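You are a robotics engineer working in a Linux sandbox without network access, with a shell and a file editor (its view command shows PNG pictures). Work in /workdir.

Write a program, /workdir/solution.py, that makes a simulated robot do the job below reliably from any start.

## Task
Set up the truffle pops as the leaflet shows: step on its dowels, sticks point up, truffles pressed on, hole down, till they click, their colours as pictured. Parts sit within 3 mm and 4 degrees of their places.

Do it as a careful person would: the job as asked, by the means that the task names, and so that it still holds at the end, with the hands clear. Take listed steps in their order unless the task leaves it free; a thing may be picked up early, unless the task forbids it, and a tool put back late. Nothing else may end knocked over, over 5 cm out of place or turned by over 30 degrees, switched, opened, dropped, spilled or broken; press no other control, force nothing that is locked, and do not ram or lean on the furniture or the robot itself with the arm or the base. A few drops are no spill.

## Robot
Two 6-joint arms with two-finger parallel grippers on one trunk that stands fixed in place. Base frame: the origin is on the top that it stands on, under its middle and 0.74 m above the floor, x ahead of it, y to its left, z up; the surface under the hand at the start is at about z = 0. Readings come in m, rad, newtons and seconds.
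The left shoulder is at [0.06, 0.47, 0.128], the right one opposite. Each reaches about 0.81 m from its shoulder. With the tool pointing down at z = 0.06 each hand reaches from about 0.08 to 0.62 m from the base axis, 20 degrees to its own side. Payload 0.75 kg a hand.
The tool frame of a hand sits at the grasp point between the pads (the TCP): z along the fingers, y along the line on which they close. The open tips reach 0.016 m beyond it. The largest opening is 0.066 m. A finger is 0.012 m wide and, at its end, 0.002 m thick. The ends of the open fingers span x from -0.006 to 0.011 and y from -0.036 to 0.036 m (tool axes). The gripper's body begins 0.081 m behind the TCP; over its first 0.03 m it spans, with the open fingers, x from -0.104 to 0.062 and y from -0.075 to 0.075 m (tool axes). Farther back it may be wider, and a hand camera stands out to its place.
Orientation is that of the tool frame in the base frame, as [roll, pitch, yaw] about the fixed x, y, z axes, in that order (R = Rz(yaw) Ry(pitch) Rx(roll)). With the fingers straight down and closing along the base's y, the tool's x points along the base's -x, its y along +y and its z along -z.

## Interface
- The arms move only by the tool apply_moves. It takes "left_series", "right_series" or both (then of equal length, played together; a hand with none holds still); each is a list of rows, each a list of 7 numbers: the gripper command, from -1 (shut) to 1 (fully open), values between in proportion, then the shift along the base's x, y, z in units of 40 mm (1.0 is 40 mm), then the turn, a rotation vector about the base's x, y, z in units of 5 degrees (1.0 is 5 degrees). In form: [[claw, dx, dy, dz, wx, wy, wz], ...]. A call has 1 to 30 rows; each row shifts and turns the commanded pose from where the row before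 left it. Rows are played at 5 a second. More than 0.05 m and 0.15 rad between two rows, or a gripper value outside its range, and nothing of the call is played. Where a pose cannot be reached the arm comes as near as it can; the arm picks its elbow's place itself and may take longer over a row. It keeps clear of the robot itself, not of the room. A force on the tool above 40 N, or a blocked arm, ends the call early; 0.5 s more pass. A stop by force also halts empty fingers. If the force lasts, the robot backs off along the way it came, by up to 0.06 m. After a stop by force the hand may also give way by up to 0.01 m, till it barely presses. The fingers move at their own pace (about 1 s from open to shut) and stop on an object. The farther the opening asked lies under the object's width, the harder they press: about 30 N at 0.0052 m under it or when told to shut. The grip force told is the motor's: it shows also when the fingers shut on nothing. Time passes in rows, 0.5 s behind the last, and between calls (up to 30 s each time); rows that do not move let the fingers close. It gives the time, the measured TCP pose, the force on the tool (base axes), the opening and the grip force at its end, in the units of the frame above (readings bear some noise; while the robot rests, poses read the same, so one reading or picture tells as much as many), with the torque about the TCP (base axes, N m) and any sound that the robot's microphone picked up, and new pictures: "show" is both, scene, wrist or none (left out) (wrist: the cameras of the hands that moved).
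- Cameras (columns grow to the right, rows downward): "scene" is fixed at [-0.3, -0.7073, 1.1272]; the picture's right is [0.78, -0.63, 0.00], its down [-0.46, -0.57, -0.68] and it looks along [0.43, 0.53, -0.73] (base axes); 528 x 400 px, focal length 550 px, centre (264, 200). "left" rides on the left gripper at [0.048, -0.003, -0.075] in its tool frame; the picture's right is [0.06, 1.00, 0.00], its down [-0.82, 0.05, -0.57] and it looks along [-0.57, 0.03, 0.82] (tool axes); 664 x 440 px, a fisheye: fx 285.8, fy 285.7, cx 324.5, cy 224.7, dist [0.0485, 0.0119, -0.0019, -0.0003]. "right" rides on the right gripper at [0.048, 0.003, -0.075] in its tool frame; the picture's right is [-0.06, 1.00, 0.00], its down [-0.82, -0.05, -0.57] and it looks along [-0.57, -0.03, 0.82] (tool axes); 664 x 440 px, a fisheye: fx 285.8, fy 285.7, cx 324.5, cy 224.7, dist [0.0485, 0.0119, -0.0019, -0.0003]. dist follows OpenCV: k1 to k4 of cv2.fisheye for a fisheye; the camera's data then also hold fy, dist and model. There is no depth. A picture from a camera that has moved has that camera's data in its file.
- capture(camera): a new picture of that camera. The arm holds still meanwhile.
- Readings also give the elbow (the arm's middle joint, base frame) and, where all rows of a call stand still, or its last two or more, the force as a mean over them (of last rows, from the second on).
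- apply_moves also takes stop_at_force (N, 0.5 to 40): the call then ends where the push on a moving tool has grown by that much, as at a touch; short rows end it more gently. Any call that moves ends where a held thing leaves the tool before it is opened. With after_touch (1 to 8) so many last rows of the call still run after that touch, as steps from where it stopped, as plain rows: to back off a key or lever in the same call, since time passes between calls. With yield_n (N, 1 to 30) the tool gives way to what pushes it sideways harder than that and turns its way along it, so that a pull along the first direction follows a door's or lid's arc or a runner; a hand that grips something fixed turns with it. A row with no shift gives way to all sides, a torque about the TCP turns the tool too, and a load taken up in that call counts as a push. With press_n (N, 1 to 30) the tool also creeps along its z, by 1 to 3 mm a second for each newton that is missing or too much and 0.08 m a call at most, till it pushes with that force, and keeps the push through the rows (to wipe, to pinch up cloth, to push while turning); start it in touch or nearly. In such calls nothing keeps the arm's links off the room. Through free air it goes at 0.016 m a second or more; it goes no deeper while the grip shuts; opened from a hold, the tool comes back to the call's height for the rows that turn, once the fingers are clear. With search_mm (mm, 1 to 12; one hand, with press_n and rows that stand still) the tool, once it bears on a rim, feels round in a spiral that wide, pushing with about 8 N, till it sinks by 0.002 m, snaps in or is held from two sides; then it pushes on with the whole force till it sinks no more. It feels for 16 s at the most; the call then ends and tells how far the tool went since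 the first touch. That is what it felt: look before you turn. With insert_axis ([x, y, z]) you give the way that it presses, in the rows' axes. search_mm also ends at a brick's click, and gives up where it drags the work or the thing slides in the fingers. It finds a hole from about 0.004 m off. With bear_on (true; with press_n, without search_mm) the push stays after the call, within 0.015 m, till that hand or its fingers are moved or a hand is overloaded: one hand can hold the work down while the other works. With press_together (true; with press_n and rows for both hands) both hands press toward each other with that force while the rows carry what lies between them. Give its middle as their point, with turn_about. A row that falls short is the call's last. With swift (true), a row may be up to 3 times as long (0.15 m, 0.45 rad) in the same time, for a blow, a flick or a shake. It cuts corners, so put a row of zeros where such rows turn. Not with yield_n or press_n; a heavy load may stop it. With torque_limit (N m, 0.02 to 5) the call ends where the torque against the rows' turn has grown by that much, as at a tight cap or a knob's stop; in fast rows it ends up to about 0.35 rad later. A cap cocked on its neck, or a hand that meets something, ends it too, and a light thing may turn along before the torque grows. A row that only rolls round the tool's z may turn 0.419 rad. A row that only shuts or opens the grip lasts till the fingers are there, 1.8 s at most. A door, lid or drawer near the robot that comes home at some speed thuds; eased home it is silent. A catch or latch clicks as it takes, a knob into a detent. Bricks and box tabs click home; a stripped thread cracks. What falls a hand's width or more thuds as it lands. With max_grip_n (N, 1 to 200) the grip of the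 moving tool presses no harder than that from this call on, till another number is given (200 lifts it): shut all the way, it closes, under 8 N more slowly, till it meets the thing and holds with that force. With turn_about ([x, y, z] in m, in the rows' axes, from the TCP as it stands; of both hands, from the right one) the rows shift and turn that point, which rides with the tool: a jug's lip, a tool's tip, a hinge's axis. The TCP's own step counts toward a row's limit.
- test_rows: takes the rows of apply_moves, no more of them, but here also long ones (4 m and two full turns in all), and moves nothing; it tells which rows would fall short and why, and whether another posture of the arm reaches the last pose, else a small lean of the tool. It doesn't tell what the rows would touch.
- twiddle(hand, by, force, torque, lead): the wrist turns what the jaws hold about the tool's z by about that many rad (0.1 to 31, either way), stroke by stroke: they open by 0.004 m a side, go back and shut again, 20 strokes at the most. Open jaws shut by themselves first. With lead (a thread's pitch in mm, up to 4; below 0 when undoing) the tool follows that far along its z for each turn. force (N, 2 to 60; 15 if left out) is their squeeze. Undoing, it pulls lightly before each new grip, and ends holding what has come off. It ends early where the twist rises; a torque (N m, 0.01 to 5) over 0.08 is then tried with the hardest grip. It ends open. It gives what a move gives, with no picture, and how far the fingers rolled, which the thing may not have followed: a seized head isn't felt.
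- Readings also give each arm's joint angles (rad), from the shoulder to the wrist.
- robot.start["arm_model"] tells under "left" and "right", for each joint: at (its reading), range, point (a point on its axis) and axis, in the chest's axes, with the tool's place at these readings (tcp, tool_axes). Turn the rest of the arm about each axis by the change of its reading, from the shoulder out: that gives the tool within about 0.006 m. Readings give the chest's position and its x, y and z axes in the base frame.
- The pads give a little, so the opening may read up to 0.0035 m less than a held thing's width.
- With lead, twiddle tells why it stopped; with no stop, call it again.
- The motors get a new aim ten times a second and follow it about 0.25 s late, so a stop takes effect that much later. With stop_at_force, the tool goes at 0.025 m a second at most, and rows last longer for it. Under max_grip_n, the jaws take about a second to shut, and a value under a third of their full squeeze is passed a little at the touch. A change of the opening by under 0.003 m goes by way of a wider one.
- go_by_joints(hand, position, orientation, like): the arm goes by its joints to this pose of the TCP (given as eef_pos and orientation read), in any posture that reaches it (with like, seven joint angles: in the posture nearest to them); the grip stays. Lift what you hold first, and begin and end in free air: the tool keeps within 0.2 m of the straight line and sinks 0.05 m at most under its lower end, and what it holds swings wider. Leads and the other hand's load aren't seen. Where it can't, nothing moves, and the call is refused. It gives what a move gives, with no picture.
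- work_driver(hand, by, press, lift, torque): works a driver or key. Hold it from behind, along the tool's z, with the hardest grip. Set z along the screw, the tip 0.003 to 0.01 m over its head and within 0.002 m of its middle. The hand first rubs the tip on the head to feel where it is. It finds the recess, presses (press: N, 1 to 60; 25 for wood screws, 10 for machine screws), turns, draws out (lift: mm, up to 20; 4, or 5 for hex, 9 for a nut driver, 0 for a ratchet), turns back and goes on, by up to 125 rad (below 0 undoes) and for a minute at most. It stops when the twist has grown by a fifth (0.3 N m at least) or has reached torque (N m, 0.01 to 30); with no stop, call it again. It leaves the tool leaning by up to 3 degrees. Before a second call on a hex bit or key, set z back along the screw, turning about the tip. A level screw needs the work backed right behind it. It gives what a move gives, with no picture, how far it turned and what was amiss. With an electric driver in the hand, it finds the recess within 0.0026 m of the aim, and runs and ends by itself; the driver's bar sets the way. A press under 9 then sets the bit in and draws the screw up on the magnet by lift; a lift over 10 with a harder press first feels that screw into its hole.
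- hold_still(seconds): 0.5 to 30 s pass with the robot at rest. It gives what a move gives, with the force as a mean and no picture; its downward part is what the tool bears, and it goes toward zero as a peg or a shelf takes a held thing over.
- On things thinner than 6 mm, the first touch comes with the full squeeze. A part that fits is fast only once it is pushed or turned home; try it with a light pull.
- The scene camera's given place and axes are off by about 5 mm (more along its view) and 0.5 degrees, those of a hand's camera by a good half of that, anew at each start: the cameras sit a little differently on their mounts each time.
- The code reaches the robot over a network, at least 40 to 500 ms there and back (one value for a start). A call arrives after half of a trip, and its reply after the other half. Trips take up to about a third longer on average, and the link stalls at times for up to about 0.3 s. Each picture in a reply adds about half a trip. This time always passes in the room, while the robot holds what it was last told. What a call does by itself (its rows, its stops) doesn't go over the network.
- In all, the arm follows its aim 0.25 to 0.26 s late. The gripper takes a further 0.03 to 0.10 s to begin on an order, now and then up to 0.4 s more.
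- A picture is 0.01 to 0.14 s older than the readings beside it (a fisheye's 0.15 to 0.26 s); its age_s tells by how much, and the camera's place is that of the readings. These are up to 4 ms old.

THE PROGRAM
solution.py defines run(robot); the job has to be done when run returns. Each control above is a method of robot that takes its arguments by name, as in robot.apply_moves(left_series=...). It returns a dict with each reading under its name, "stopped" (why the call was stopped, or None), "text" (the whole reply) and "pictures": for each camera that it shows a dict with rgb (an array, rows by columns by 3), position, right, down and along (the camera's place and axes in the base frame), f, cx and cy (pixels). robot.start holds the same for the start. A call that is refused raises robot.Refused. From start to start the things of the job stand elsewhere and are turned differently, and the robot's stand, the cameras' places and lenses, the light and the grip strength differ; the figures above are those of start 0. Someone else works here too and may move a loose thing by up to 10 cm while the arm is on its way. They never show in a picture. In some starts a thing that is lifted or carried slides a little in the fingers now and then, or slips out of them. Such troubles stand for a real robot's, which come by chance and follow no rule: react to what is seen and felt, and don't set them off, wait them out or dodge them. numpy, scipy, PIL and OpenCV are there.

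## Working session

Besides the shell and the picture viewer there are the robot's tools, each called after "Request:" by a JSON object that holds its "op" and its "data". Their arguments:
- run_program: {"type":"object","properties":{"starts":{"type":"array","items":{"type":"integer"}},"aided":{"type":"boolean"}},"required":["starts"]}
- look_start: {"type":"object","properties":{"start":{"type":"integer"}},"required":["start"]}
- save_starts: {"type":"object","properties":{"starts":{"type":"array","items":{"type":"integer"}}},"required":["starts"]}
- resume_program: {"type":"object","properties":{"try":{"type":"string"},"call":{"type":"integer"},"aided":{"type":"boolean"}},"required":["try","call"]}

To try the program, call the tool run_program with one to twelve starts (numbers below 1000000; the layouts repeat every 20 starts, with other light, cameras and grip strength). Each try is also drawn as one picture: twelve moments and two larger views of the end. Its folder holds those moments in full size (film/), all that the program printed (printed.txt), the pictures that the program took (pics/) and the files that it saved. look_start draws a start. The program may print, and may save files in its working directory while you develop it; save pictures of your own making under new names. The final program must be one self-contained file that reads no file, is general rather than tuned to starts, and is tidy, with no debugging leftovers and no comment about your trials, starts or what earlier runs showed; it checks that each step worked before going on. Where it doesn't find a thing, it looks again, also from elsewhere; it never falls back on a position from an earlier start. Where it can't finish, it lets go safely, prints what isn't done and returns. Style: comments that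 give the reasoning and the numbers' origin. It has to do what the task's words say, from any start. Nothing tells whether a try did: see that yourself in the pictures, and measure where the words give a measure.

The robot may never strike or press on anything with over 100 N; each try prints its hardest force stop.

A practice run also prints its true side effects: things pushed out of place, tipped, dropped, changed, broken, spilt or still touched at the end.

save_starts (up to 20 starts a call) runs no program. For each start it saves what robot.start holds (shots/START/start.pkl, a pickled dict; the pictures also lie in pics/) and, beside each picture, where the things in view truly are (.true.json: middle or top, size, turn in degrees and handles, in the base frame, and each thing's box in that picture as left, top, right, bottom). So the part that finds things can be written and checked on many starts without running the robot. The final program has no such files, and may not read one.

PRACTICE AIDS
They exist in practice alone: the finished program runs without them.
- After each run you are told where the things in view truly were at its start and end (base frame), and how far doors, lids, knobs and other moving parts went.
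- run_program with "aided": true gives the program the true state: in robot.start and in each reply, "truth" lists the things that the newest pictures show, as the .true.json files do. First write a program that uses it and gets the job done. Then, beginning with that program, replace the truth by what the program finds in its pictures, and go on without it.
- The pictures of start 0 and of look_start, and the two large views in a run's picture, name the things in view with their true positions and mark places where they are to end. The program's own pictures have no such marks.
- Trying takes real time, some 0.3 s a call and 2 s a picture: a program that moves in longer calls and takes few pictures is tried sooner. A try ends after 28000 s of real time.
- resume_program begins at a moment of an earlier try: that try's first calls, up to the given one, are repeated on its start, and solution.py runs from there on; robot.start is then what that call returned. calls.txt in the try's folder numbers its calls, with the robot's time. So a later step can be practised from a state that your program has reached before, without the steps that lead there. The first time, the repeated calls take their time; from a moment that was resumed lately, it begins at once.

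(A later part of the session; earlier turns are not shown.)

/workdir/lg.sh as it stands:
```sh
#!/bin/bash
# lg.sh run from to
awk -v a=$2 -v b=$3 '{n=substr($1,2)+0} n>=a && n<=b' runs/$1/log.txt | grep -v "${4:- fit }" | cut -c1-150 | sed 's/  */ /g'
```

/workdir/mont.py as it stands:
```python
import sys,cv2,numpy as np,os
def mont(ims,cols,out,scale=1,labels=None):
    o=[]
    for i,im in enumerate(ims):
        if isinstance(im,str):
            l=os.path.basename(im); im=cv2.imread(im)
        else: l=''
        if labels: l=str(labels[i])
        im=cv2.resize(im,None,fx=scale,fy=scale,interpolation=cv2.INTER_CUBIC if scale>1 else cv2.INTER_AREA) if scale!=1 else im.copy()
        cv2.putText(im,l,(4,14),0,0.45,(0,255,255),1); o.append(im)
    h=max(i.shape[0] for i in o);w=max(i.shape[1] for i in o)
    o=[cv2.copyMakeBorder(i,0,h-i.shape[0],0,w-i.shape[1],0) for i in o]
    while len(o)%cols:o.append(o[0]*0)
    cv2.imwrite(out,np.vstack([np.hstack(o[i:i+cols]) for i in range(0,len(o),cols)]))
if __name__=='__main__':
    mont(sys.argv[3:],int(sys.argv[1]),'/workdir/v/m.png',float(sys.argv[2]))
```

Request:
{"op": "run_program", "data": {"starts": [23,24,25,26,27,28,29,31,32,33,34,36], "aided": true}}

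```text
start 23: the program ran to its end; ended at 1199 s after 480 calls; force stops 0; side effects: none; picture: runs/015_start23/film.png
truly, at the start (base frame, m): pop stand middle [0.175, 0.106, 0.034], turned -135.0 degrees; upper step middle [0.417, 0.197, 0.029], turned 94.0 degrees; pop stick middle [0.304, 0.413, 0.07], turned -91.0 degrees; pop stick middle [0.304, 0.371, 0.07], turned -91.0 degrees; pop stick middle [0.303, 0.329, 0.07], turned -91.0 degrees; pop stick middle [0.303, 0.287, 0.07], turned -91.0 degrees; pop stick middle [0.354, 0.412, 0.07], turned -91.0 degrees; pop stick middle [0.354, 0.37, 0.07], turned -91.0 degrees; pop stick middle [0.353, 0.328, 0.07], turned -91.0 degrees; pop stick middle [0.353, 0.286, 0.07], turned -91.0 degrees; raspberry truffle middle [0.239, -0.163, 0.029], turned -47.0 degrees; cocoa truffle middle [0.432, -0.217, 0.029], turned 52.0 degrees; almond truffle middle [0.29, -0.346, 0.015], turned -175.0 degrees; raspberry truffle middle [0.407, -0.309, 0.029], turned -153.0 degrees; almond truffle middle [0.213, -0.268, 0.029], turned 20.0 degrees; raspberry truffle middle [0.293, -0.071, 0.033], turned 51.0 degrees
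truly, at the end (base frame, m): pop stand middle [0.175, 0.106, 0.034], turned -135.0 degrees; upper step middle [0.196, 0.085, 0.055], turned 45.0 degrees; pop stick middle [0.252, 0.144, 0.102], turned -133.0 degrees; pop stick middle [0.213, 0.105, 0.102], turned -72.0 degrees; pop stick middle [0.213, 0.185, 0.072], turned -104.0 degrees; pop stick middle [0.096, 0.068, 0.072], turned -164.0 degrees; pop stick middle [0.138, 0.107, 0.072], turned -150.0 degrees; pop stick middle [0.14, 0.029, 0.102], turned -84.0 degrees; raspberry truffle middle [0.214, 0.187, 0.121], turned 9.0 degrees; cocoa truffle middle [0.175, 0.149, 0.121], turned 86.0 degrees; almond truffle middle [0.14, 0.107, 0.121], turned 100.0 degrees; raspberry truffle middle [0.094, 0.068, 0.121], turned -76.0 degrees; almond truffle middle [0.14, 0.031, 0.151], turned 22.0 degrees; raspberry truffle middle [0.211, 0.105, 0.151], turned -37.0 degrees; cocoa truffle middle [0.173, 0.065, 0.151], turned -117.0 degrees; almond truffle middle [0.25, 0.145, 0.151], turned 116.0 degrees
Setback: the cocoa truffle isn't where it was.
The truffle pops are set up.

start 24: the program ran to its end; ended at 1490 s after 548 calls; force stops 0; side effects: none; picture: runs/015_start24/film.png
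truly, at the start (base frame, m): pop stand middle [0.236, 0.004, 0.034], turned -89.0 degrees; upper step middle [0.432, 0.039, 0.029], turned 96.0 degrees; pop stick middle [0.292, 0.308, 0.07], turned -89.0 degrees; pop stick middle [0.292, 0.266, 0.07], turned -89.0 degrees; pop stick middle [0.293, 0.224, 0.07], turned -89.0 degrees; pop stick middle [0.293, 0.182, 0.07], turned -89.0 degrees; pop stick middle [0.342, 0.308, 0.07], turned -89.0 degrees; pop stick middle [0.342, 0.266, 0.07], turned -89.0 degrees; pop stick middle [0.343, 0.224, 0.07], turned -89.0 degrees; pop stick middle [0.343, 0.182, 0.07], turned -89.0 degrees; raspberry truffle middle [0.209, -0.363, 0.029], turned 103.0 degrees; cocoa truffle middle [0.417, -0.369, 0.03], turned 133.0 degrees; almond truffle middle [0.282, -0.285, 0.033], turned -44.0 degrees; raspberry truffle middle [0.139, 0.01, 0.029], turned -68.0 degrees; almond truffle middle [0.381, -0.508, 0.015], turned -158.0 degrees; raspberry truffle middle [0.469, -0.244, 0.029], turned 101.0 degrees
truly, at the end (base frame, m): pop stand middle [0.236, 0.004, 0.034], turned -89.0 degrees; upper step middle [0.265, 0.004, 0.055], turned 91.0 degrees; pop stick middle [0.266, -0.075, 0.102], turned -77.0 degrees; pop stick middle [0.267, -0.023, 0.102], turned -103.0 degrees; pop stick middle [0.264, 0.03, 0.102], turned -90.0 degrees; pop stick middle [0.261, 0.085, 0.102], turned -107.0 degrees; pop stick middle [0.21, -0.078, 0.072], turned -121.0 degrees; pop stick middle [0.208, -0.023, 0.072], turned -104.0 degrees; pop stick middle [0.208, 0.03, 0.072], turned -104.0 degrees; pop stick middle [0.206, 0.083, 0.072], turned -118.0 degrees; raspberry truffle middle [0.212, -0.078, 0.121], turned 13.0 degrees; cocoa truffle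 middle [0.269, -0.023, 0.151], turned -178.0 degrees; almond truffle middle [0.259, 0.085, 0.151], turned 31.0 degrees; raspberry truffle middle [0.264, 0.027, 0.151], turned -127.0 degrees; almond truffle middle [0.21, -0.022, 0.121], turned 110.0 degrees; raspberry truffle middle [0.206, 0.081, 0.121], turned 56.0 degrees
Setback: the cocoa truffle isn't where it was.
Setback: the cocoa truffle isn't where it was.
Setback: the right arm fell short.
Setback: the right arm fell short.
Setback: the right arm fell short.
Setback: the right arm fell short.
The truffle pops are set up.

start 25: the program ran to its end; ended at 2276 s after 818 calls; force stops 0; side effects: none; picture: runs/015_start25/film.png
truly, at the start (base frame, m): pop stand middle [0.227, -0.013, 0.033], turned 154.0 degrees; upper step middle [0.424, 0.002, 0.029], turned -91.0 degrees; pop stick middle [0.352, 0.307, 0.07], turned -91.0 degrees; pop stick middle [0.351, 0.265, 0.07], turned -91.0 degrees; pop stick middle [0.35, 0.223, 0.07], turned -91.0 degrees; pop stick middle [0.349, 0.181, 0.07], turned -91.0 degrees; pop stick middle [0.402, 0.305, 0.07], turned -91.0 degrees; pop stick middle [0.401, 0.263, 0.07], turned -91.0 degrees; pop stick middle [0.4, 0.221, 0.07], turned -91.0 degrees; pop stick middle [0.399, 0.179, 0.07], turned -91.0 degrees; raspberry truffle middle [0.474, -0.163, 0.029], turned 39.0 degrees; cocoa truffle middle [0.495, -0.316, 0.029], turned 113.0 degrees; almond truffle middle [0.284, -0.191, 0.03], turned 161.0 degrees; raspberry truffle middle [0.399, -0.475, 0.016], turned 75.0 degrees; almond truffle middle [0.218, -0.142, 0.029], turned -149.0 degrees; raspberry truffle middle [0.355, -0.261, 0.033], turned 142.0 degrees
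truly, at the end (base frame, m): pop stand middle [0.224, -0.01, 0.033], turned 157.0 degrees; upper step middle [0.212, -0.036, 0.054], turned -23.0 degrees; pop stick middle [0.284, -0.067, 0.102], turned -142.0 degrees; pop stick middle [0.234, -0.046, 0.101], turned -114.0 degrees; pop stick middle [0.184, -0.025, 0.1], turned -104.0 degrees; pop stick middle [0.135, -0.003, 0.099], turned -129.0 degrees; pop stick middle [0.309, -0.015, 0.072], turned -114.0 degrees; pop stick middle [0.209, 0.028, 0.071], turned -84.0 degrees; pop stick middle [0.259, 0.007, 0.072], turned -99.0 degrees; raspberry truffle middle [0.232, -0.045, 0.151], turned 135.0 degrees; cocoa truffle middle [0.495, -0.316, 0.029], turned 113.0 degrees; almond truffle middle [0.281, -0.066, 0.151], turned 64.0 degrees; raspberry truffle middle [0.399, -0.475, 0.016], turned 75.0 degrees; almond truffle middle [0.132, -0.002, 0.149], turned -171.0 degrees; raspberry truffle middle [0.156, 0.052, 0.119], turned 138.0 degrees; cocoa truffle middle [0.181, -0.025, 0.15], turned 22.0 degrees
Setback: the stick doesn't go right down.
Setback: the stick doesn't go right down.
Setback: the stick doesn't go right down.
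Setback: the stick doesn't go right down.
Setback: the stick doesn't go right down.
Setback: the stick doesn't go right down.
Setback: the stick doesn't go right down.
Setback: the stick doesn't go right down.
Setback: the stick doesn't go right down.
Setback: the stick doesn't go right down.
Setback: the stick doesn't go right down.
Setback: the stick doesn't go right down.
Not done: place 5 has no truffle; place 6 has no truffle; place 7 has no truffle; the pops aren't checked.

start 26: the program ran to its end; ended at 1393 s after 509 calls; force stops 0; side effects: none; picture: runs/015_start26/film.png
truly, at the start (base frame, m): pop stand middle [0.181, -0.02, 0.034], turned 83.0 degrees; upper step middle [0.382, -0.034, 0.029], turned -90.0 degrees; pop stick middle [0.301, 0.268, 0.07], turned -90.0 degrees; pop stick middle [0.301, 0.226, 0.07], turned -90.0 degrees; pop stick middle [0.301, 0.184, 0.07], turned -90.0 degrees; pop stick middle [0.301, 0.142, 0.07], turned -90.0 degrees; pop stick middle [0.351, 0.269, 0.07], turned -90.0 degrees; pop stick middle [0.351, 0.227, 0.07], turned -90.0 degrees; pop stick middle [0.351, 0.185, 0.07], turned -90.0 degrees; pop stick middle [0.351, 0.143, 0.07], turned -90.0 degrees; raspberry truffle middle [0.324, -0.156, 0.029], turned -124.0 degrees; cocoa truffle middle [0.336, -0.346, 0.033], turned -15.0 degrees; almond truffle middle [0.186, -0.258, 0.029], turned 10.0 degrees; raspberry truffle middle [0.372, -0.445, 0.029], turned 95.0 degrees; almond truffle middle [0.421, -0.176, 0.029], turned 9.0 degrees; raspberry truffle middle [0.219, -0.328, 0.029], turned 74.0 degrees
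truly, at the end (base frame, m): pop stand middle [0.181, -0.02, 0.034], turned 83.0 degrees; upper step middle [0.152, -0.017, 0.055], turned -96.0 degrees; pop stick middle [0.145, -0.096, 0.102], turned -83.0 degrees; pop stick middle [0.15, -0.042, 0.102], turned -127.0 degrees; pop stick middle [0.154, 0.011, 0.102], turned -110.0 degrees; pop stick middle [0.159, 0.064, 0.102], turned -100.0 degrees; pop stick middle [0.2, -0.102, 0.072], turned -128.0 degrees; pop stick middle [0.205, -0.049, 0.072], turned -126.0 degrees; pop stick middle [0.212, 0.005, 0.072], turned -148.0 degrees; pop stick middle [0.218, 0.058, 0.072], turned -81.0 degrees; raspberry truffle middle [0.15, -0.04, 0.151], turned -131.0 degrees; cocoa truffle middle [0.204, -0.048, 0.121], turned 86.0 degrees; almond truffle middle [0.212, 0.007, 0.121], turned 4.0 degrees; raspberry truffle middle [0.199, -0.101, 0.121], turned 133.0 degrees; almond truffle middle [0.157, 0.065, 0.151], turned 123.0 degrees; raspberry truffle middle [0.217, 0.06, 0.121], turned 86.0 degrees
Setback: the stand isn't to be seen.
Setback: the right hand has no proper hold of the truffle.
The truffle has slipped out of the right hand.
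The truffle pops are set up.

start 27: the program ran to its end; ended at 1114 s after 429 calls; force stops 0; side effects: none; picture: runs/015_start27/film.png
truly, at the start (base frame, m): pop stand middle [0.188, -0.163, 0.034], turned 86.0 degrees; upper step middle [0.389, -0.04, 0.029], turned -90.0 degrees; pop stick middle [0.309, 0.263, 0.07], turned -90.0 degrees; pop stick middle [0.309, 0.221, 0.07], turned -90.0 degrees; pop stick middle [0.309, 0.179, 0.07], turned -90.0 degrees; pop stick middle [0.309, 0.137, 0.07], turned -90.0 degrees; pop stick middle [0.359, 0.263, 0.07], turned -90.0 degrees; pop stick middle [0.359, 0.221, 0.07], turned -90.0 degrees; pop stick middle [0.359, 0.179, 0.07], turned -90.0 degrees; pop stick middle [0.359, 0.137, 0.07], turned -90.0 degrees; raspberry truffle middle [0.302, -0.09, 0.029], turned -69.0 degrees; cocoa truffle middle [0.381, -0.354, 0.033], turned 13.0 degrees; almond truffle middle [0.318, -0.143, 0.029], turned -89.0 degrees; raspberry truffle middle [0.459, -0.089, 0.029], turned -127.0 degrees; almond truffle middle [0.445, -0.309, 0.029], turned 18.0 degrees; raspberry truffle middle [0.428, -0.413, 0.029], turned -145.0 degrees
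truly, at the end (base frame, m): pop stand middle [0.188, -0.163, 0.034], turned 86.0 degrees; upper step middle [0.159, -0.161, 0.055], turned -94.0 degrees; pop stick middle [0.154, -0.241, 0.102], turned 132.0 degrees; pop stick middle [0.162, -0.133, 0.102], turned -95.0 degrees; pop stick middle [0.164, -0.079, 0.102], turned -123.0 degrees; pop stick middle [0.157, -0.186, 0.102], turned -170.0 degrees; pop stick middle [0.21, -0.245, 0.072], turned -17.0 degrees; pop stick middle [0.216, -0.191, 0.072], turned -124.0 degrees; pop stick middle [0.218, -0.136, 0.072], turned -154.0 degrees; pop stick middle [0.222, -0.086, 0.072], turned -124.0 degrees; raspberry truffle middle [0.222, -0.088, 0.121], turned 75.0 degrees; cocoa truffle middle [0.164, -0.131, 0.151], turned 83.0 degrees; almond truffle middle [0.163, -0.077, 0.151], turned -93.0 degrees; raspberry truffle middle [0.157, -0.184, 0.151], turned -102.0 degrees; almond truffle middle [0.156, -0.239, 0.151], turned -91.0 degrees; raspberry truffle middle [0.208, -0.245, 0.121], turned -28.0 degrees
The truffle pops are set up.

start 28: the program ran to its end; ended at 1710 s after 690 calls; force stops 0; side effects: none; picture: runs/015_start28/film.png
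truly, at the start (base frame, m): pop stand middle [0.182, 0.135, 0.034], turned 107.0 degrees; upper step middle [0.389, 0.01, 0.029], turned -90.0 degrees; pop stick middle [0.309, 0.313, 0.07], turned -90.0 degrees; pop stick middle [0.309, 0.271, 0.07], turned -90.0 degrees; pop stick middle [0.309, 0.229, 0.07], turned -90.0 degrees; pop stick middle [0.309, 0.187, 0.07], turned -90.0 degrees; pop stick middle [0.359, 0.313, 0.07], turned -90.0 degrees; pop stick middle [0.359, 0.271, 0.07], turned -90.0 degrees; pop stick middle [0.359, 0.229, 0.07], turned -90.0 degrees; pop stick middle [0.359, 0.187, 0.07], turned -90.0 degrees; raspberry truffle middle [0.425, -0.223, 0.029], turned 41.0 degrees; cocoa truffle middle [0.322, -0.118, 0.03], turned 36.0 degrees; almond truffle middle [0.182, -0.117, 0.029], turned -83.0 degrees; raspberry truffle middle [0.332, 0.104, 0.029], turned 128.0 degrees; almond truffle middle [0.341, -0.438, 0.015], turned 110.0 degrees; raspberry truffle middle [0.239, -0.075, 0.029], turned 119.0 degrees
truly, at the end (base frame, m): pop stand middle [0.181, 0.135, 0.034], turned 107.0 degrees; upper step middle [0.152, 0.127, 0.054], turned -73.0 degrees; pop stick middle [0.213, 0.118, 0.074], turned -134.0 degrees; pop stick middle [0.125, 0.204, 0.1], turned 124.0 degrees; pop stick middle [0.23, 0.066, 0.075], turned -116.0 degrees; pop stick middle [0.182, 0.222, 0.072], turned 136.0 degrees; pop stick middle [0.172, 0.05, 0.102], turned -87.0 degrees; raspberry truffle middle [0.428, -0.222, 0.029], turned 36.0 degrees; cocoa truffle middle [0.136, 0.153, 0.15], turned 159.0 degrees; almond truffle middle [0.12, 0.204, 0.149], turned 41.0 degrees; raspberry truffle middle [0.152, 0.101, 0.151], turned 161.0 degrees; almond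 truffle middle [0.193, 0.169, 0.122], turned -81.0 degrees; raspberry truffle middle [0.177, 0.223, 0.121], turned 60.0 degrees; cocoa truffle middle [-0.116, -0.078, 0.015], turned 72.0 degrees; almond truffle middle [0.168, 0.051, 0.152], turned -119.0 degrees; stick holder middle [0.327, 0.253, 0.028], turned -90.0 degrees
Setback: the stick doesn't go right down.
Setback: the left hand missed the truffle.
Setback: the cocoa truffle isn't where it was.
Setback: the cocoa truffle isn't where it was.
Setback: no cocoa truffle is to be seen.
Setback: no cocoa truffle is to be seen.
Setback: no cocoa truffle is to be seen.
Setback: no cocoa truffle is to be seen.
Setback: no cocoa truffle is to be seen.
Setback: no cocoa truffle is to be seen.
Setback: no cocoa truffle is to be seen.
Setback: no cocoa truffle is to be seen.
Setback: no cocoa truffle is to be seen.
Setback: no cocoa truffle is to be seen.
Setback: no cocoa truffle is to be seen.
Setback: no cocoa truffle is to be seen.
Not done: place 5 has no truffle; place 6 has no truffle; the pops aren't checked.

start 29: the program ran to its end; ended at 1394 s after 566 calls; force stops 0; side effects: none; picture: runs/015_start29/film.png
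truly, at the start (base frame, m): pop stand middle [0.239, 0.063, 0.034], turned -175.0 degrees; upper step middle [0.389, 0.11, 0.029], turned -90.0 degrees; pop stick middle [0.309, 0.413, 0.07], turned -90.0 degrees; pop stick middle [0.309, 0.371, 0.07], turned -90.0 degrees; pop stick middle [0.309, 0.329, 0.07], turned -90.0 degrees; pop stick middle [0.309, 0.287, 0.07], turned -90.0 degrees; pop stick middle [0.359, 0.413, 0.07], turned -90.0 degrees; pop stick middle [0.359, 0.371, 0.07], turned -90.0 degrees; pop stick middle [0.359, 0.329, 0.07], turned -90.0 degrees; pop stick middle [0.359, 0.287, 0.07], turned -90.0 degrees; raspberry truffle middle [0.28, -0.302, 0.029], turned 59.0 degrees; cocoa truffle middle [0.194, -0.154, 0.029], turned 123.0 degrees; almond truffle middle [0.21, -0.236, 0.029], turned -41.0 degrees; raspberry truffle middle [0.289, -0.215, 0.033], turned 143.0 degrees; almond truffle middle [0.231, -0.052, 0.029], turned -168.0 degrees; raspberry truffle middle [0.438, -0.116, 0.029], turned 161.0 degrees
truly, at the end (base frame, m): pop stand middle [0.239, 0.063, 0.034], turned -175.0 degrees; upper step middle [0.241, 0.035, 0.055], turned 5.0 degrees; pop stick middle [0.163, 0.028, 0.102], turned -149.0 degrees; pop stick middle [0.216, 0.033, 0.102], turned -81.0 degrees; pop stick middle [0.319, 0.097, 0.072], turned -77.0 degrees; pop stick middle [0.265, 0.095, 0.072], turned -139.0 degrees; pop stick middle [0.156, 0.086, 0.072], turned -161.0 degrees; pop stick middle [0.27, 0.037, 0.102], turned -86.0 degrees; pop stick middle [0.324, 0.042, 0.102], turned -75.0 degrees; raspberry truffle middle [0.156, 0.085, 0.121], turned 69.0 degrees; cocoa truffle middle [0.218, 0.034, 0.151], turned 113.0 degrees; almond truffle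 middle [0.21, 0.086, 0.121], turned -5.0 degrees; raspberry truffle middle [0.32, 0.095, 0.121], turned 104.0 degrees; almond truffle middle [0.165, 0.027, 0.151], turned 180.0 degrees; raspberry truffle middle [0.272, 0.037, 0.151], turned -164.0 degrees; cocoa truffle middle [0.267, 0.095, 0.121], turned 147.0 degrees
Setback: no hand can bring the step to the stand.
Setback: the stick doesn't go right down.
Setback: the raspberry truffle isn't where it was.
The truffle pops are set up.

start 31: the program ran to its end; ended at 989 s after 392 calls; force stops 0; side effects: none; picture: runs/015_start31/film.png
truly, at the start (base frame, m): pop stand middle [0.299, 0.072, 0.034], turned -90.0 degrees; upper step middle [0.439, 0.072, 0.029], turned -90.0 degrees; pop stick middle [0.359, 0.375, 0.07], turned -90.0 degrees; pop stick middle [0.359, 0.333, 0.07], turned -90.0 degrees; pop stick middle [0.359, 0.291, 0.07], turned -90.0 degrees; pop stick middle [0.359, 0.249, 0.07], turned -90.0 degrees; pop stick middle [0.409, 0.375, 0.07], turned -90.0 degrees; pop stick middle [0.409, 0.333, 0.07], turned -90.0 degrees; pop stick middle [0.409, 0.291, 0.07], turned -90.0 degrees; pop stick middle [0.409, 0.249, 0.07], turned -90.0 degrees; raspberry truffle middle [0.485, -0.222, 0.029], turned 96.0 degrees; cocoa truffle middle [0.486, -0.081, 0.029], turned -105.0 degrees; almond truffle middle [0.36, -0.225, 0.033], turned -134.0 degrees; raspberry truffle middle [0.493, 0.027, 0.029], turned -89.0 degrees; almond truffle middle [0.473, -0.34, 0.029], turned -96.0 degrees; raspberry truffle middle [0.214, 0.029, 0.029], turned 89.0 degrees
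truly, at the end (base frame, m): pop stand middle [0.299, 0.072, 0.034], turned -90.0 degrees; upper step middle [0.328, 0.072, 0.055], turned 90.0 degrees; pop stick middle [0.329, -0.007, 0.102], turned -91.0 degrees; pop stick middle [0.329, 0.047, 0.102], turned -89.0 degrees; pop stick middle [0.326, 0.099, 0.102], turned -88.0 degrees; pop stick middle [0.329, 0.152, 0.102], turned -105.0 degrees; pop stick middle [0.271, 0.098, 0.072], turned -60.0 degrees; pop stick middle [0.271, 0.046, 0.072], turned -90.0 degrees; pop stick middle [0.271, -0.01, 0.072], turned -93.0 degrees; raspberry truffle middle [0.273, -0.01, 0.121], turned 123.0 degrees; cocoa truffle middle [0.331, 0.048, 0.151], turned -30.0 degrees; almond truffle middle [0.331, 0.151, 0.151], turned -87.0 degrees; raspberry truffle middle [0.266, 0.153, 0.121], turned -104.0 degrees; almond truffle middle [0.33, -0.006, 0.151], turned -37.0 degrees; raspberry truffle middle [0.324, 0.099, 0.151], turned 60.0 degrees; cocoa truffle middle [0.272, 0.096, 0.121], turned -172.0 degrees
The truffle pops are set up.

start 32: the program ran to its end; ended at 1085 s after 404 calls; force stops 0; side effects: none; picture: runs/015_start32/film.png
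truly, at the start (base frame, m): pop stand middle [0.218, -0.004, 0.034], turned 65.0 degrees; upper step middle [0.377, -0.009, 0.029], turned -106.0 degrees; pop stick middle [0.347, 0.27, 0.07], turned -90.0 degrees; pop stick middle [0.347, 0.228, 0.07], turned -90.0 degrees; pop stick middle [0.347, 0.186, 0.07], turned -90.0 degrees; pop stick middle [0.347, 0.144, 0.07], turned -90.0 degrees; pop stick middle [0.397, 0.27, 0.07], turned -90.0 degrees; pop stick middle [0.397, 0.228, 0.07], turned -90.0 degrees; pop stick middle [0.397, 0.186, 0.07], turned -90.0 degrees; pop stick middle [0.397, 0.144, 0.07], turned -90.0 degrees; raspberry truffle middle [0.471, -0.329, 0.029], turned -171.0 degrees; cocoa truffle middle [0.203, -0.181, 0.029], turned 69.0 degrees; almond truffle middle [0.332, -0.348, 0.033], turned 159.0 degrees; raspberry truffle middle [0.232, -0.261, 0.029], turned 27.0 degrees; almond truffle middle [0.439, -0.476, 0.015], turned 178.0 degrees; raspberry truffle middle [0.342, -0.488, 0.015], turned 113.0 degrees
truly, at the end (base frame, m): pop stand middle [0.217, -0.003, 0.034], turned 66.0 degrees; upper step middle [0.19, 0.009, 0.055], turned -114.0 degrees; pop stick middle [0.155, -0.064, 0.102], turned -131.0 degrees; pop stick middle [0.177, -0.015, 0.102], turned -109.0 degrees; pop stick middle [0.209, -0.087, 0.072], turned -177.0 degrees; pop stick middle [0.231, -0.039, 0.072], turned -141.0 degrees; pop stick middle [0.253, 0.01, 0.072], turned -81.0 degrees; pop stick middle [0.275, 0.059, 0.072], turned -100.0 degrees; raspberry truffle middle [0.273, 0.058, 0.121], turned -91.0 degrees; cocoa truffle middle [0.229, -0.038, 0.121], turned 168.0 degrees; almond truffle middle [0.219, 0.083, 0.151], turned -93.0 degrees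; raspberry truffle middle [0.175, -0.015, 0.151], turned 67.0 degrees; almond truffle middle [0.25, 0.009, 0.121], turned 37.0 degrees; raspberry truffle middle [0.208, -0.085, 0.121], turned -17.0 degrees; cocoa truffle middle [0.197, 0.034, 0.151], turned 105.0 degrees; almond truffle middle [0.153, -0.063, 0.151], turned -91.0 degrees
Setback: the stick doesn't go right down.
The truffle pops are set up.

start 33: the program ran to its end; ended at 498 s after 220 calls; force stops 0; side effects: none; picture: runs/015_start33/film.png
truly, at the start (base frame, m): pop stand middle [0.21, 0.04, 0.033], turned 136.0 degrees; upper step middle [0.464, 0.047, 0.029], turned -115.0 degrees; pop stick middle [0.357, 0.356, 0.07], turned -90.0 degrees; pop stick middle [0.357, 0.314, 0.07], turned -90.0 degrees; pop stick middle [0.357, 0.272, 0.07], turned -90.0 degrees; pop stick middle [0.357, 0.23, 0.07], turned -90.0 degrees; pop stick middle [0.407, 0.356, 0.07], turned -90.0 degrees; pop stick middle [0.407, 0.314, 0.07], turned -90.0 degrees; pop stick middle [0.407, 0.272, 0.07], turned -90.0 degrees; pop stick middle [0.407, 0.23, 0.07], turned -90.0 degrees; raspberry truffle middle [0.357, -0.217, 0.033], turned -58.0 degrees; cocoa truffle middle [0.259, -0.289, 0.029], turned 165.0 degrees; almond truffle middle [0.492, -0.264, 0.029], turned 17.0 degrees; raspberry truffle middle [0.299, -0.127, 0.029], turned -107.0 degrees; almond truffle middle [0.437, -0.272, 0.033], turned -54.0 degrees; raspberry truffle middle [0.498, -0.176, 0.029], turned 112.0 degrees
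truly, at the end (base frame, m): pop stand middle [0.201, 0.049, 0.033], turned 136.0 degrees; upper step middle [0.179, 0.029, 0.053], turned -44.0 degrees; pop stick middle [0.118, 0.085, 0.098], turned -170.0 degrees; pop stick middle [0.156, 0.047, 0.099], turned -84.0 degrees; pop stick middle [0.277, 0.014, 0.074], turned -119.0 degrees; pop stick middle [0.237, 0.051, 0.072], turned -134.0 degrees; pop stick middle [0.332, 0.219, 0.044], turned 166.0 degrees; pop stick middle [0.199, 0.088, 0.071], turned -89.0 degrees; pop stick middle [0.195, 0.01, 0.101], turned -89.0 degrees; pop stick middle [0.234, -0.028, 0.102], turned -88.0 degrees; raspberry truffle middle [0.357, -0.217, 0.033], turned -58.0 degrees; cocoa truffle middle [0.259, -0.289, 0.029], turned 165.0 degrees; almond truffle middle [0.492, -0.264, 0.029], turned 17.0 degrees; raspberry truffle middle [0.299, -0.127, 0.029], turned -107.0 degrees; almond truffle middle [0.437, -0.272, 0.033], turned -54.0 degrees; raspberry truffle middle [0.498, -0.176, 0.029], turned 112.0 degrees
Setback: stopped in row 13 (left hand): the held thing left the tool; the commanded pose is now the measured one.
The stick has slipped out of the left hand.
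Setback: no stick can be brought to the stand.
Setback: no stick can be brought to the stand.
Setback: no stick can be brought to the stand.
Setback: no stick can be brought to the stand.
Setback: no stick can be brought to the stand.
Setback: no stick can be brought to the stand.
Setback: no stick can be brought to the stand.
Setback: no stick can be brought to the stand.
Setback: no stick can be brought to the stand.
Setback: no stick can be brought to the stand.
Setback: no stick can be brought to the stand.
Not done: place 8 has no stick; place 1 has no truffle; place 2 has no truffle; place 3 has no truffle; place 4 has no truffle; place 5 has no truffle; place 6 has no truffle; place 7 has no truffle; place 8 has no truffle; the pops aren't checked.

start 34: the program ran to its end; ended at 299 s after 112 calls; force stops 0; side effects: none; picture: runs/015_start34/film.png
truly, at the start (base frame, m): pop stand middle [0.289, -0.031, 0.034], turned -89.0 degrees; upper step middle [0.429, -0.028, 0.029], turned -89.0 degrees; pop stick middle [0.343, 0.273, 0.07], turned -89.0 degrees; pop stick middle [0.344, 0.231, 0.07], turned -89.0 degrees; pop stick middle [0.345, 0.189, 0.07], turned -89.0 degrees; pop stick middle [0.346, 0.147, 0.07], turned -89.0 degrees; pop stick middle [0.393, 0.274, 0.07], turned -89.0 degrees; pop stick middle [0.394, 0.232, 0.07], turned -89.0 degrees; pop stick middle [0.395, 0.19, 0.07], turned -89.0 degrees; pop stick middle [0.396, 0.148, 0.07], turned -89.0 degrees; raspberry truffle middle [0.413, -0.359, 0.033], turned 112.0 degrees; cocoa truffle middle [0.483, -0.197, 0.029], turned 74.0 degrees; almond truffle middle [0.462, -0.475, 0.015], turned -107.0 degrees; raspberry truffle middle [0.273, -0.407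, 0.029], turned 174.0 degrees; almond truffle middle [0.485, -0.011, 0.029], turned -158.0 degrees; raspberry truffle middle [0.387, -0.487, 0.015], turned -122.0 degrees
truly, at the end (base frame, m): pop stand middle [0.289, -0.031, 0.034], turned -89.0 degrees; upper step middle [0.381, -0.004, 0.029], turned -89.0 degrees; pop stick middle [0.343, 0.273, 0.07], turned -89.0 degrees; pop stick middle [0.344, 0.231, 0.07], turned -89.0 degrees; pop stick middle [0.345, 0.189, 0.07], turned -89.0 degrees; pop stick middle [0.346, 0.147, 0.07], turned -89.0 degrees; pop stick middle [0.393, 0.274, 0.07], turned -89.0 degrees; raspberry truffle middle [0.413, -0.359, 0.033], turned 112.0 degrees; almond truffle middle [0.462, -0.475, 0.015], turned -107.0 degrees; raspberry truffle middle [0.273, -0.407, 0.029], turned 174.0 degrees; almond truffle middle [0.485, -0.011, 0.029], turned -158.0 degrees; raspberry truffle middle [0.387, -0.487, 0.015], turned -122.0 degrees; cocoa truffle middle [0.429, -0.281, 0.033], turned 33.0 degrees; almond truffle middle [0.294, -0.298, 0.029], turned -14.0 degrees; chilling tray middle [0.385, -0.297, 0.02], turned -89.0 degrees; stick holder middle [0.369, 0.211, 0.028], turned -89.0 degrees
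Setback: the step isn't where it was.
Setback: no hand can bring the step to the stand.
Setback: no hand can bring the step to the stand.
Setback: no hand can bring the step to the stand.
Setback: no hand can bring the step to the stand.
Setback: no hand can bring the step to the stand.
Setback: no hand can bring the step to the stand.
Setback: no hand can bring the step to the stand.
Setback: no hand can bring the step to the stand.
Setback: no hand can bring the step to the stand.
Setback: no hand can bring the step to the stand.
Setback: no hand can bring the step to the stand.
Not done: the step isn't on its dowels; place 1 has no stick; place 2 has no stick; place 3 has no stick; place 4 has no stick; place 5 has no stick; place 6 has no stick; place 7 has no stick; place 8 has no stick; place 1 has no truffle; place 2 has no truffle; place 3 has no truffle; place 4 has no truffle; place 5 has no truffle; place 6 has no truffle; place 7 has no truffle; place 8 has no truffle; the pops aren't checked.

start 36: the program ran to its end; ended at 1321 s after 524 calls; force stops 0; side effects: none; picture: runs/015_start36/film.png
truly, at the start (base frame, m): pop stand middle [0.272, 0.116, 0.034], turned -47.0 degrees; upper step middle [0.424, 0.092, 0.029], turned -91.0 degrees; pop stick middle [0.348, 0.396, 0.07], turned -91.0 degrees; pop stick middle [0.347, 0.354, 0.07], turned -91.0 degrees; pop stick middle [0.347, 0.312, 0.07], turned -91.0 degrees; pop stick middle [0.346, 0.27, 0.07], turned -91.0 degrees; pop stick middle [0.398, 0.395, 0.07], turned -91.0 degrees; pop stick middle [0.397, 0.353, 0.07], turned -91.0 degrees; pop stick middle [0.397, 0.311, 0.07], turned -91.0 degrees; pop stick middle [0.396, 0.269, 0.07], turned -91.0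 degrees; raspberry truffle middle [0.286, -0.051, 0.029], turned 104.0 degrees; cocoa truffle middle [0.26, -0.226, 0.029], turned 60.0 degrees; almond truffle middle [0.491, -0.252, 0.029], turned -73.0 degrees; raspberry truffle middle [0.242, -0.107, 0.029], turned 79.0 degrees; almond truffle middle [0.332, -0.188, 0.033], turned 133.0 degrees; raspberry truffle middle [0.266, -0.308, 0.029], turned -179.0 degrees
truly, at the end (base frame, m): pop stand middle [0.272, 0.116, 0.034], turned -47.0 degrees; upper step middle [0.293, 0.136, 0.055], turned -47.0 degrees; pop stick middle [0.239, 0.194, 0.102], turned -121.0 degrees; pop stick middle [0.31, 0.115, 0.102], turned -62.0 degrees; pop stick middle [0.306, 0.038, 0.072], turned -93.0 degrees; pop stick middle [0.269, 0.078, 0.072], turned -92.0 degrees; pop stick middle [0.197, 0.157, 0.072], turned -138.0 degrees; pop stick middle [0.23, 0.115, 0.072], turned -77.0 degrees; pop stick middle [0.347, 0.075, 0.102], turned -76.0 degrees; pop stick middle [0.273, 0.155, 0.102], turned -78.0 degrees; raspberry truffle middle [0.271, 0.153, 0.151], turned 71.0 degrees; cocoa truffle middle [0.308, 0.114, 0.151], turned 151.0 degrees; almond truffle middle [0.346, 0.073, 0.151], turned 46.0 degrees; raspberry truffle middle [0.198, 0.158, 0.121], turned 167.0 degrees; almond truffle middle [0.24, 0.192, 0.151], turned -119.0 degrees; raspberry truffle middle [0.306, 0.04, 0.121], turned -180.0 degrees
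Setback: the stick doesn't go right down.
Setback: the stick doesn't go right down.
Setback: the stick doesn't go right down.
The truffle pops are set up.
```

```bash
cd /workdir
./lg.sh 015_start25 0 330 | grep "over \|SETB\|STICK\|point\|MISS\|SURV" | cut -c1-125 | head -60
```

```text
[20 78] SURVEY ['almond', 'raspberry', 'cocoa', 'almond', 'raspberry', 'cocoa', 'almond', 'raspberry'] [ 0.585 -0.187 0.061] 
[35 121] over [-3. -0.1 6.8] [-0.6 -0.4 0.4] [ 0.9 -1.9 1.4] TRUE d[-5.9 -0.5 -0.6] z0.061 yaw-26.0 tilt2
[36 123] over [-2.4 1.1 -0.2] [-0.9 -0. 0.2] [-1.6 -0.3 7.4] TRUE d[-6.7 -0.5 0.3] z0.055 yaw-26.0 tilt2
[39 128] STICK left holder 7 -> 0 lean 25
[51 162] over [-0.3 0.5 9.3] [-0.3 0. -0.9] [ 1.4 -3.5 2.9] TRUE d[-3.8 -2.5 -0.5] z0.111 yaw-146.0 tilt1
[52 165] over [-0.3 0.2 0.6] [-0.5 -0.2 -0.9] [-0.2 -3.4 3.9] TRUE d[-3.8 -2.9 0.2] z0.103 yaw-146.0 tilt1
[55 170] point 0 [ 0.3 -2.2 -0. ] 0.48 0.18 TRUE d[-3.5 -3. -0.2] z0.102 yaw-146.0 tilt1
[55 170] STICK left holder 6 -> 1 lean 15
[67 204] over [-0.1 -0.4 8.2] [-0.3 -0.1 -0.2] [-0.1 -1.7 3.2] TRUE d[-3.4 -2.3 -1.5] z0.108 yaw-116.0 tilt1
[68 206] over [ 0.8 -0.5 1.7] [-0.2 -0.3 -0.2] [-1.3 0.3 6.2] TRUE d[-3.8 -2.5 -2.1] z0.101 yaw-116.0 tilt1
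[71 211] point 1 [ 1. 0.6 -0. ] 0.47 0.37 TRUE d[-3.5 -2.2 -0.3] z0.101 yaw-116.0 tilt2
[71 211] STICK left holder 5 -> 2 lean 5
[85 249] over [0. 0.3 8.4] [-0.3 -0.1 -0.2] [-0.3 -1.2 3. ] TRUE d[-4.7 -1.5 0.4] z0.109 yaw-101.0 tilt1
[86 251] over [1.3 0.2 0. ] [-0.5 -0.6 -0.2] [ 1.3 -5.5 8.4] TRUE d[-3.9 -1.6 -0.2] z0.1 yaw-101.0 tilt1
[89 257] point 2 [ 1. 0.3 -0. ] 0.46 0.31 TRUE d[-3.6 -1.4 -0.3] z0.1 yaw-101.0 tilt2
[89 257] STICK left holder 4 -> 3 lean 5
[100 286] over [-0.8 -0. 8.5] [-0.2 -0. -0.1] [ 0.2 -1.9 2.8] TRUE d[-3.3 -2.1 -0. ] z0.108 yaw-131.0 tilt1
[101 289] over [-0.8 -0. 0.1] [-0.1 0.1 -0.1] [-0.4 0. 5.6] TRUE d[-3.6 -2.1 -0.8] z0.099 yaw-131.0 tilt1
[104 294] point 3 [-0.3 0.6 -0. ] 0.43 0.28 TRUE d[-3.3 -1.9 0.4] z0.1 yaw-131.0 tilt1
[104 294] STICK left holder 3 -> 4 lean 15
[115 326] over [ 0.3 -0.1 9.8] [-0.2 -0.7 -0.1] [ 0.8 -1.6 3.2] TRUE d[-3.8 -2.6 -1.6] z0.081 yaw-116.0 tilt1
[116 329] over [-1.5 1. 2.3] [ 0.8 -0.1 0.8] [-2.2 3.9 4.7] TRUE d[-4. -2.7 -2.1] z0.072 yaw-116.0 tilt1
[118 332] over [-0.1 1.2 2.9] [ 0.4 -0.2 0.3] [ 2.5 -4.5 7.4] TRUE d[-4. -2.5 -2.5] z0.072 yaw-116.0 tilt1
[121 338] point 4 [ 0.3 0.6 -0. ] 0.47 0.37 TRUE d[-4. -0.2 0.6] z0.072 yaw-116.0 tilt1
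[121 338] STICK left holder 2 -> 5 lean 5
[134 373] over [-1.4 1.4 12.1] [ 1. 0.8 -0.4] [ 0. -1.3 2.5] TRUE d[-3.9 -2.7 -3. ] z0.079 yaw-100.0 tilt1
[135 375] over [1.2 1.3 4.7] [ 0.9 0.4 -0.5] [ 2.4 -6.5 12.2] TRUE d[-3.8 -1.5 -3.6] z0.071 yaw-100.0 tilt0
[137 379] over [2.5 1.3 5.1] [ 0.3 -0.4 0.1] [ 4.4 -5.6 9.3] TRUE d[-4.6 -1.1 -3.8] z0.071 yaw-100.0 tilt1
[139 383] over [4. 1.4 6.1] [ 0.4 -0.8 0. ] [ 1.6 -1.6 9.7] TRUE d[-5. -1.1 -4.6] z0.071 yaw-100.0 tilt1
[140 385] SETBACK the stick doesn't go right down
[157 439] over [-0.4 1.4 11.5] [ 1.2 0. -0.5] [ 0.7 -1.9 2.8] TRUE d[-3.2 -3. -2.7] z0.079 yaw-96.0 tilt1
[158 441] over [0.4 1.6 4.5] [ 1.6 0.2 -0.7] [-1.4 3.1 6.7] TRUE d[-2.9 -3.1 -3.5] z0.071 yaw-95.0 tilt1
[160 445] over [2.3 1.4 5.5] [ 0.4 -0.2 0.2] [ 3.8 -6.3 9.6] TRUE d[-3.2 -2.1 -4.2] z0.071 yaw-92.0 tilt1
[162 449] over [3.1 1.6 6.2] [ 0.4 -0.7 0.1] [-0.3 -0.3 8.2] TRUE d[-3.6 -1.8 -4.7] z0.071 yaw-89.0 tilt1
[163 451] SETBACK the stick doesn't go right down
[179 502] over [-0.8 1.1 10.6] [ 0.8 0.9 -0.2] [ 1. -2.1 3.1] TRUE d[-2.3 -2.8 -3.2] z0.078 yaw-85.0 tilt1
[180 504] over [2. 1.4 4.3] [ 1.2 0.4 -0.6] [ 0.2 -0.6 9.5] TRUE d[-2.4 -1.5 -3.7] z0.071 yaw-85.0 tilt1
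[182 508] over [3.2 1.8 6. ] [ 0.4 -0.4 0.2] [ 2.9 -5.5 10.7] TRUE d[-2.7 -1.4 -5.1] z0.071 yaw-85.0 tilt1
[184 512] over [4. 1.7 6.3] [ 0.7 -0.8 0.1] [-1.1 2.1 9. ] TRUE d[-2.7 -1.2 -5. ] z0.071 yaw-85.0 tilt1
[185 514] SETBACK the stick doesn't go right down
[197 554] over [-0.3 0.8 12.8] [ 1. 0.9 -0.6] [-1.1 -1.1 3.8] TRUE d[-1.5 -2.7 -2.6] z0.081 yaw-85.0 tilt1
[198 557] over [1.5 1. 4.3] [ 1.5 0.6 -0.7] [-0.8 -0.2 9. ] TRUE d[-2.3 -2.3 -3.9] z0.071 yaw-85.0 tilt1
[200 560] over [2.8 1.5 5.1] [ 0.8 -0.1 0.3] [ 2.5 -5.5 8.8] TRUE d[-2.7 -2. -4.3] z0.071 yaw-84.0 tilt1
[202 564] over [3.1 1.7 5.7] [ 0.4 -0.4 0.3] [0.4 0.5 7.5] TRUE d[-2.4 -1.3 -4.4] z0.071 yaw-84.0 tilt1
[203 566] SETBACK the stick doesn't go right down
[218 614] over [-1.1 1.4 11.5] [ 1.1 0.9 -0.2] [ 0.4 -1.4 3.7] TRUE d[-2. -3.6 -2.9] z0.079 yaw-84.0 tilt1
[219 617] over [2.3 1.5 4.7] [ 1.6 0.3 -0.4] [-0.9 0.7 9.1] TRUE d[-2.4 -1.7 -3.9] z0.071 yaw-85.0 tilt1
[221 621] over [3.5 1.8 5.9] [ 0.7 -0.4 0.1] [ 2.5 -5.4 9. ] TRUE d[-2.7 -1.5 -4.7] z0.071 yaw-84.0 tilt1
[223 625] over [4.4 1.8 7. ] [ 0.7 -0.6 -0.2] [ 0.1 0.8 10.4] TRUE d[-3.2 -1.1 -5.3] z0.071 yaw-84.0 tilt2
[224 627] SETBACK the stick doesn't go right down
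[239 676] over [ 0.1 1.9 10.7] [ 1.1 0.2 -0.2] [ 1.1 -0.9 3.2] TRUE d[-2.1 -2.6 -4.5] z0.076 yaw-84.0 tilt1
[240 678] over [3.6 2. 6.3] [ 1.7 -0. -0.4] [ 2.4 -6. 11.6] TRUE d[-2.4 -2.1 -5. ] z0.071 yaw-84.0 tilt1
[242 682] over [3.3 1.8 7. ] [0.7 0. 0.1] [ 0.7 -1.1 7. ] TRUE d[-3.3 -1.5 -5.2] z0.071 yaw-84.0 tilt2
[244 687] over [4.3 2.1 8.2] [ 0.7 -0.5 0.1] [ 1.5 -2.6 11.1] TRUE d[-2.8 -1. -6. ] z0.071 yaw-84.0 tilt2
[245 689] SETBACK the stick doesn't go right down
[260 737] over [-0. 2. 10.2] [0.8 0.5 0.2] [ 0.4 -1.5 2.8] TRUE d[-3.1 -2.7 -4.8] z0.075 yaw-84.0 tilt1
[261 740] over [2.3 2.2 5.6] [ 0.9 -0.1 0.1] [-0.2 -2.3 11.9] TRUE d[-3.4 -1.8 -4.3] z0.071 yaw-84.0 tilt2
[263 744] over [3. 2.3 5.5] [ 0.4 -0.4 0.2] [ 2.9 -3.2 10.6] TRUE d[-4. -1.2 -4.3] z0.071 yaw-84.0 tilt3
[265 748] over [2.6 2. 4.9] [ 0.2 -0.3 0.2] [ 1.5 -3.2 11.3] TRUE d[-3.8 -1.1 -3.9] z0.071 yaw-84.0 tilt3
[266 750] SETBACK the stick doesn't go right down
```

```bash
cd /workdir && ./lg.sh 015_start25 126 139 xxx | cut -c1-125; for s in 28 29 32 36; do grep -B12 "go right down" runs/015_start$s/log.txt | grep -v " fit " | head -8 | sed 's/  */ /g' | cut -c1-130; echo; done; python3 mont.py 2 1.5 runs/015_start25/im/0133_left.jpg runs/015_start25/im/0139_left.jpg
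```

```text
[127 354] merit 15.1
[128 359] fit l stand e521 h3 s1.7 [-0.2 0.5 -0.1] [0. 0.5 0.6]
[128 359] load moved [1.7 0. 0. ] [ 0. -1.2 0. ]
[130 363] fit l stand e582 h2 s2.3 [ 0.6 -0.1 -1.7] [-0. 0.1 0.1]
[130 363] settle [ 2.5 -1.7 7.4]
[131 365] fit l stand e585 h2 s1.0 [-0.3 0.5 -0.1] [0.3 0. 0. ]
[131 365] settle [1.7 0.6 3.1]
[132 368] fit l stand e618 h2 s2.0 [ 0.4 -1. -1. ] [-0.1 -0. -0. ]
[132 368] settle [-0.8 0.1 -0.2]
[133 370] fit l stand e589 h2 s1.7 [ 0.6 0.2 -0.6] [ 0.1 -0.1 0. ]
[133 370] settle [-0.1 0.9 -0.4]
[134 373] fit l stand e548 h2 s1.8 [-0.8 0.9 0.4] [1.1 0.1 0.2]
[134 373] over [-1.4 1.4 12.1] [ 1. 0.8 -0.4] [ 0. -1.3 2.5] TRUE d[-3.9 -2.7 -3. ] z0.079 yaw-100.0 tilt1
[135 375] fit l stand e513 h2 s0.6 [-0.5 0. 0.1] [0.2 0. 0.2]
[135 375] over [1.2 1.3 4.7] [ 0.9 0.4 -0.5] [ 2.4 -6.5 12.2] TRUE d[-3.8 -1.5 -3.6] z0.071 yaw-100.0 tilt0
[137 379] fit l stand e514 h2 s0.9 [-0.1 0.1 -0.4] [ 0.4 0. -0. ]
[137 379] over [2.5 1.3 5.1] [ 0.3 -0.4 0.1] [ 4.4 -5.6 9.3] TRUE d[-4.6 -1.1 -3.8] z0.071 yaw-100.0 tilt1
[139 383] fit l stand e508 h2 s0.4 [ 0.1 0. -0.2] [ 0.1 -0. 0. ]
[139 383] over [4. 1.4 6.1] [ 0.4 -0.8 0. ] [ 1.6 -1.6 9.7] TRUE d[-5. -1.1 -4.6] z0.071 yaw-100.0 tilt1
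[78 180] settle [ 0.7 1. -0.3]
[79 182] settle [ 0.6 -0.6 -0.2]
[80 184] over [ 0.2 -0.3 9.5] [-0.6 -0.4 -0. ] [-0.4 -0.3 3.3] TRUE d[ 6. -0.7 -2.4] z0.107 yaw-103.0 tilt2
[81 186] over [3.2 0.1 3.5] [-0.4 -1. -0.1] [ 0.1 -2.3 11.3] TRUE d[ 5.3 -0.2 -2.4] z0.101 yaw-103.0 tilt3
[83 189] over [ 3.6 -0. 3.3] [ 0.1 -0.8 -0. ] [ 0.3 -3.1 8.9] TRUE d[ 6. 0.3 -2.3] z0.101 yaw-103.0 tilt4
[85 192] over [ 2.8 -0.1 3.6] [ 0.3 -0.8 -0. ] [ 0.4 -4.6 9.5] TRUE d[ 5.3 0.3 -2.7] z0.101 yaw-103.0 tilt4
[86 194] SETBACK the stick doesn't go right down

[151 363] settle [ 2. 0.1 -0.1]
[152 365] settle [ 0.2 -0.4 1.2]
[153 367] over [-1. 1.4 9.1] [-0.3 0.7 0.1] [-0.4 -0.1 3.7] TRUE d[-3.8 1.1 -1.6] z0.079 yaw-85.0 tilt1
[154 369] over [0.9 1.7 2.4] [-0.4 0.2 0.1] [ 1.3 -1.8 9. ] TRUE d[-4.9 2. -2.4] z0.072 yaw-85.0 tilt3
[156 372] over [1.8 1.3 3.1] [ 0.1 -0.2 -0.3] [0. 0.5 4.6] TRUE d[-4.5 2. -2.9] z0.072 yaw-85.0 tilt3
[158 375] over [1.8 1.5 3.1] [ 0.3 -0.4 -0.3] [-1.4 1. 8.3] TRUE d[-5.4 1.8 -3. ] z0.072 yaw-85.0 tilt2
[159 377] SETBACK the stick doesn't go right down

[119 310] load moved [1.3 0. 0. ] [-0. -1. -0.]
[119 310] settle [-0.5 -1.3 0.1]
[120 312] settle [0.2 0.3 0.3]
[121 315] over [-0.1 0.9 9.8] [-0.6 0.3 -0. ] [ 0.2 -0.7 2.3] TRUE d[ 3.8 1.4 -1.6] z0.109 yaw-129.0 tilt3
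[122 317] over [1. 2. 3.6] [0.7 0.1 0.1] [ 1. -1.7 10.3] TRUE d[ 3.4 1.8 -1.6] z0.102 yaw-129.0 tilt3
[124 320] over [1.6 1.6 3.8] [ 0.7 -0.4 0.7] [0. 0.4 4.4] TRUE d[ 3.9 2.2 -1.6] z0.102 yaw-129.0 tilt3
[126 324] over [1.7 1.7 3.7] [ 0.4 -0.6 0.5] [ 1.2 -3.8 12.2] TRUE d[ 2.8 2.3 -1.3] z0.102 yaw-129.0 tilt2
[127 326] SETBACK the stick doesn't go right down

[49 138] settle [ 0.9 -1. 0.3]
[50 140] settle [0.2 0.3 1. ]
[51 142] over [0.5 0.5 9.1] [0.1 0. 0.3] [ 0.4 -0.7 2.4] TRUE d[-1.5 -3. -2.4] z0.108 yaw-77.0 tilt1
[52 144] over [2.4 0.7 4. ] [ 0.3 -0.6 0.3] [ 2.8 -5.9 11.6] TRUE d[-1.2 -1.7 -3.3] z0.102 yaw-77.0 tilt2
[54 147] over [2. 0.6 3.9] [ 0.2 -0.9 -0. ] [ 1.5 -1.9 8.5] TRUE d[-1.8 -2.4 -3.2] z0.102 yaw-76.0 tilt1
[56 151] over [2.4 0.5 3.7] [ 0.1 -0.7 0. ] [ 0.2 -0.4 9.3] TRUE d[-1.1 -2. -3. ] z0.102 yaw-76.0 tilt1
[57 153] SETBACK the stick doesn't go right down
--
```

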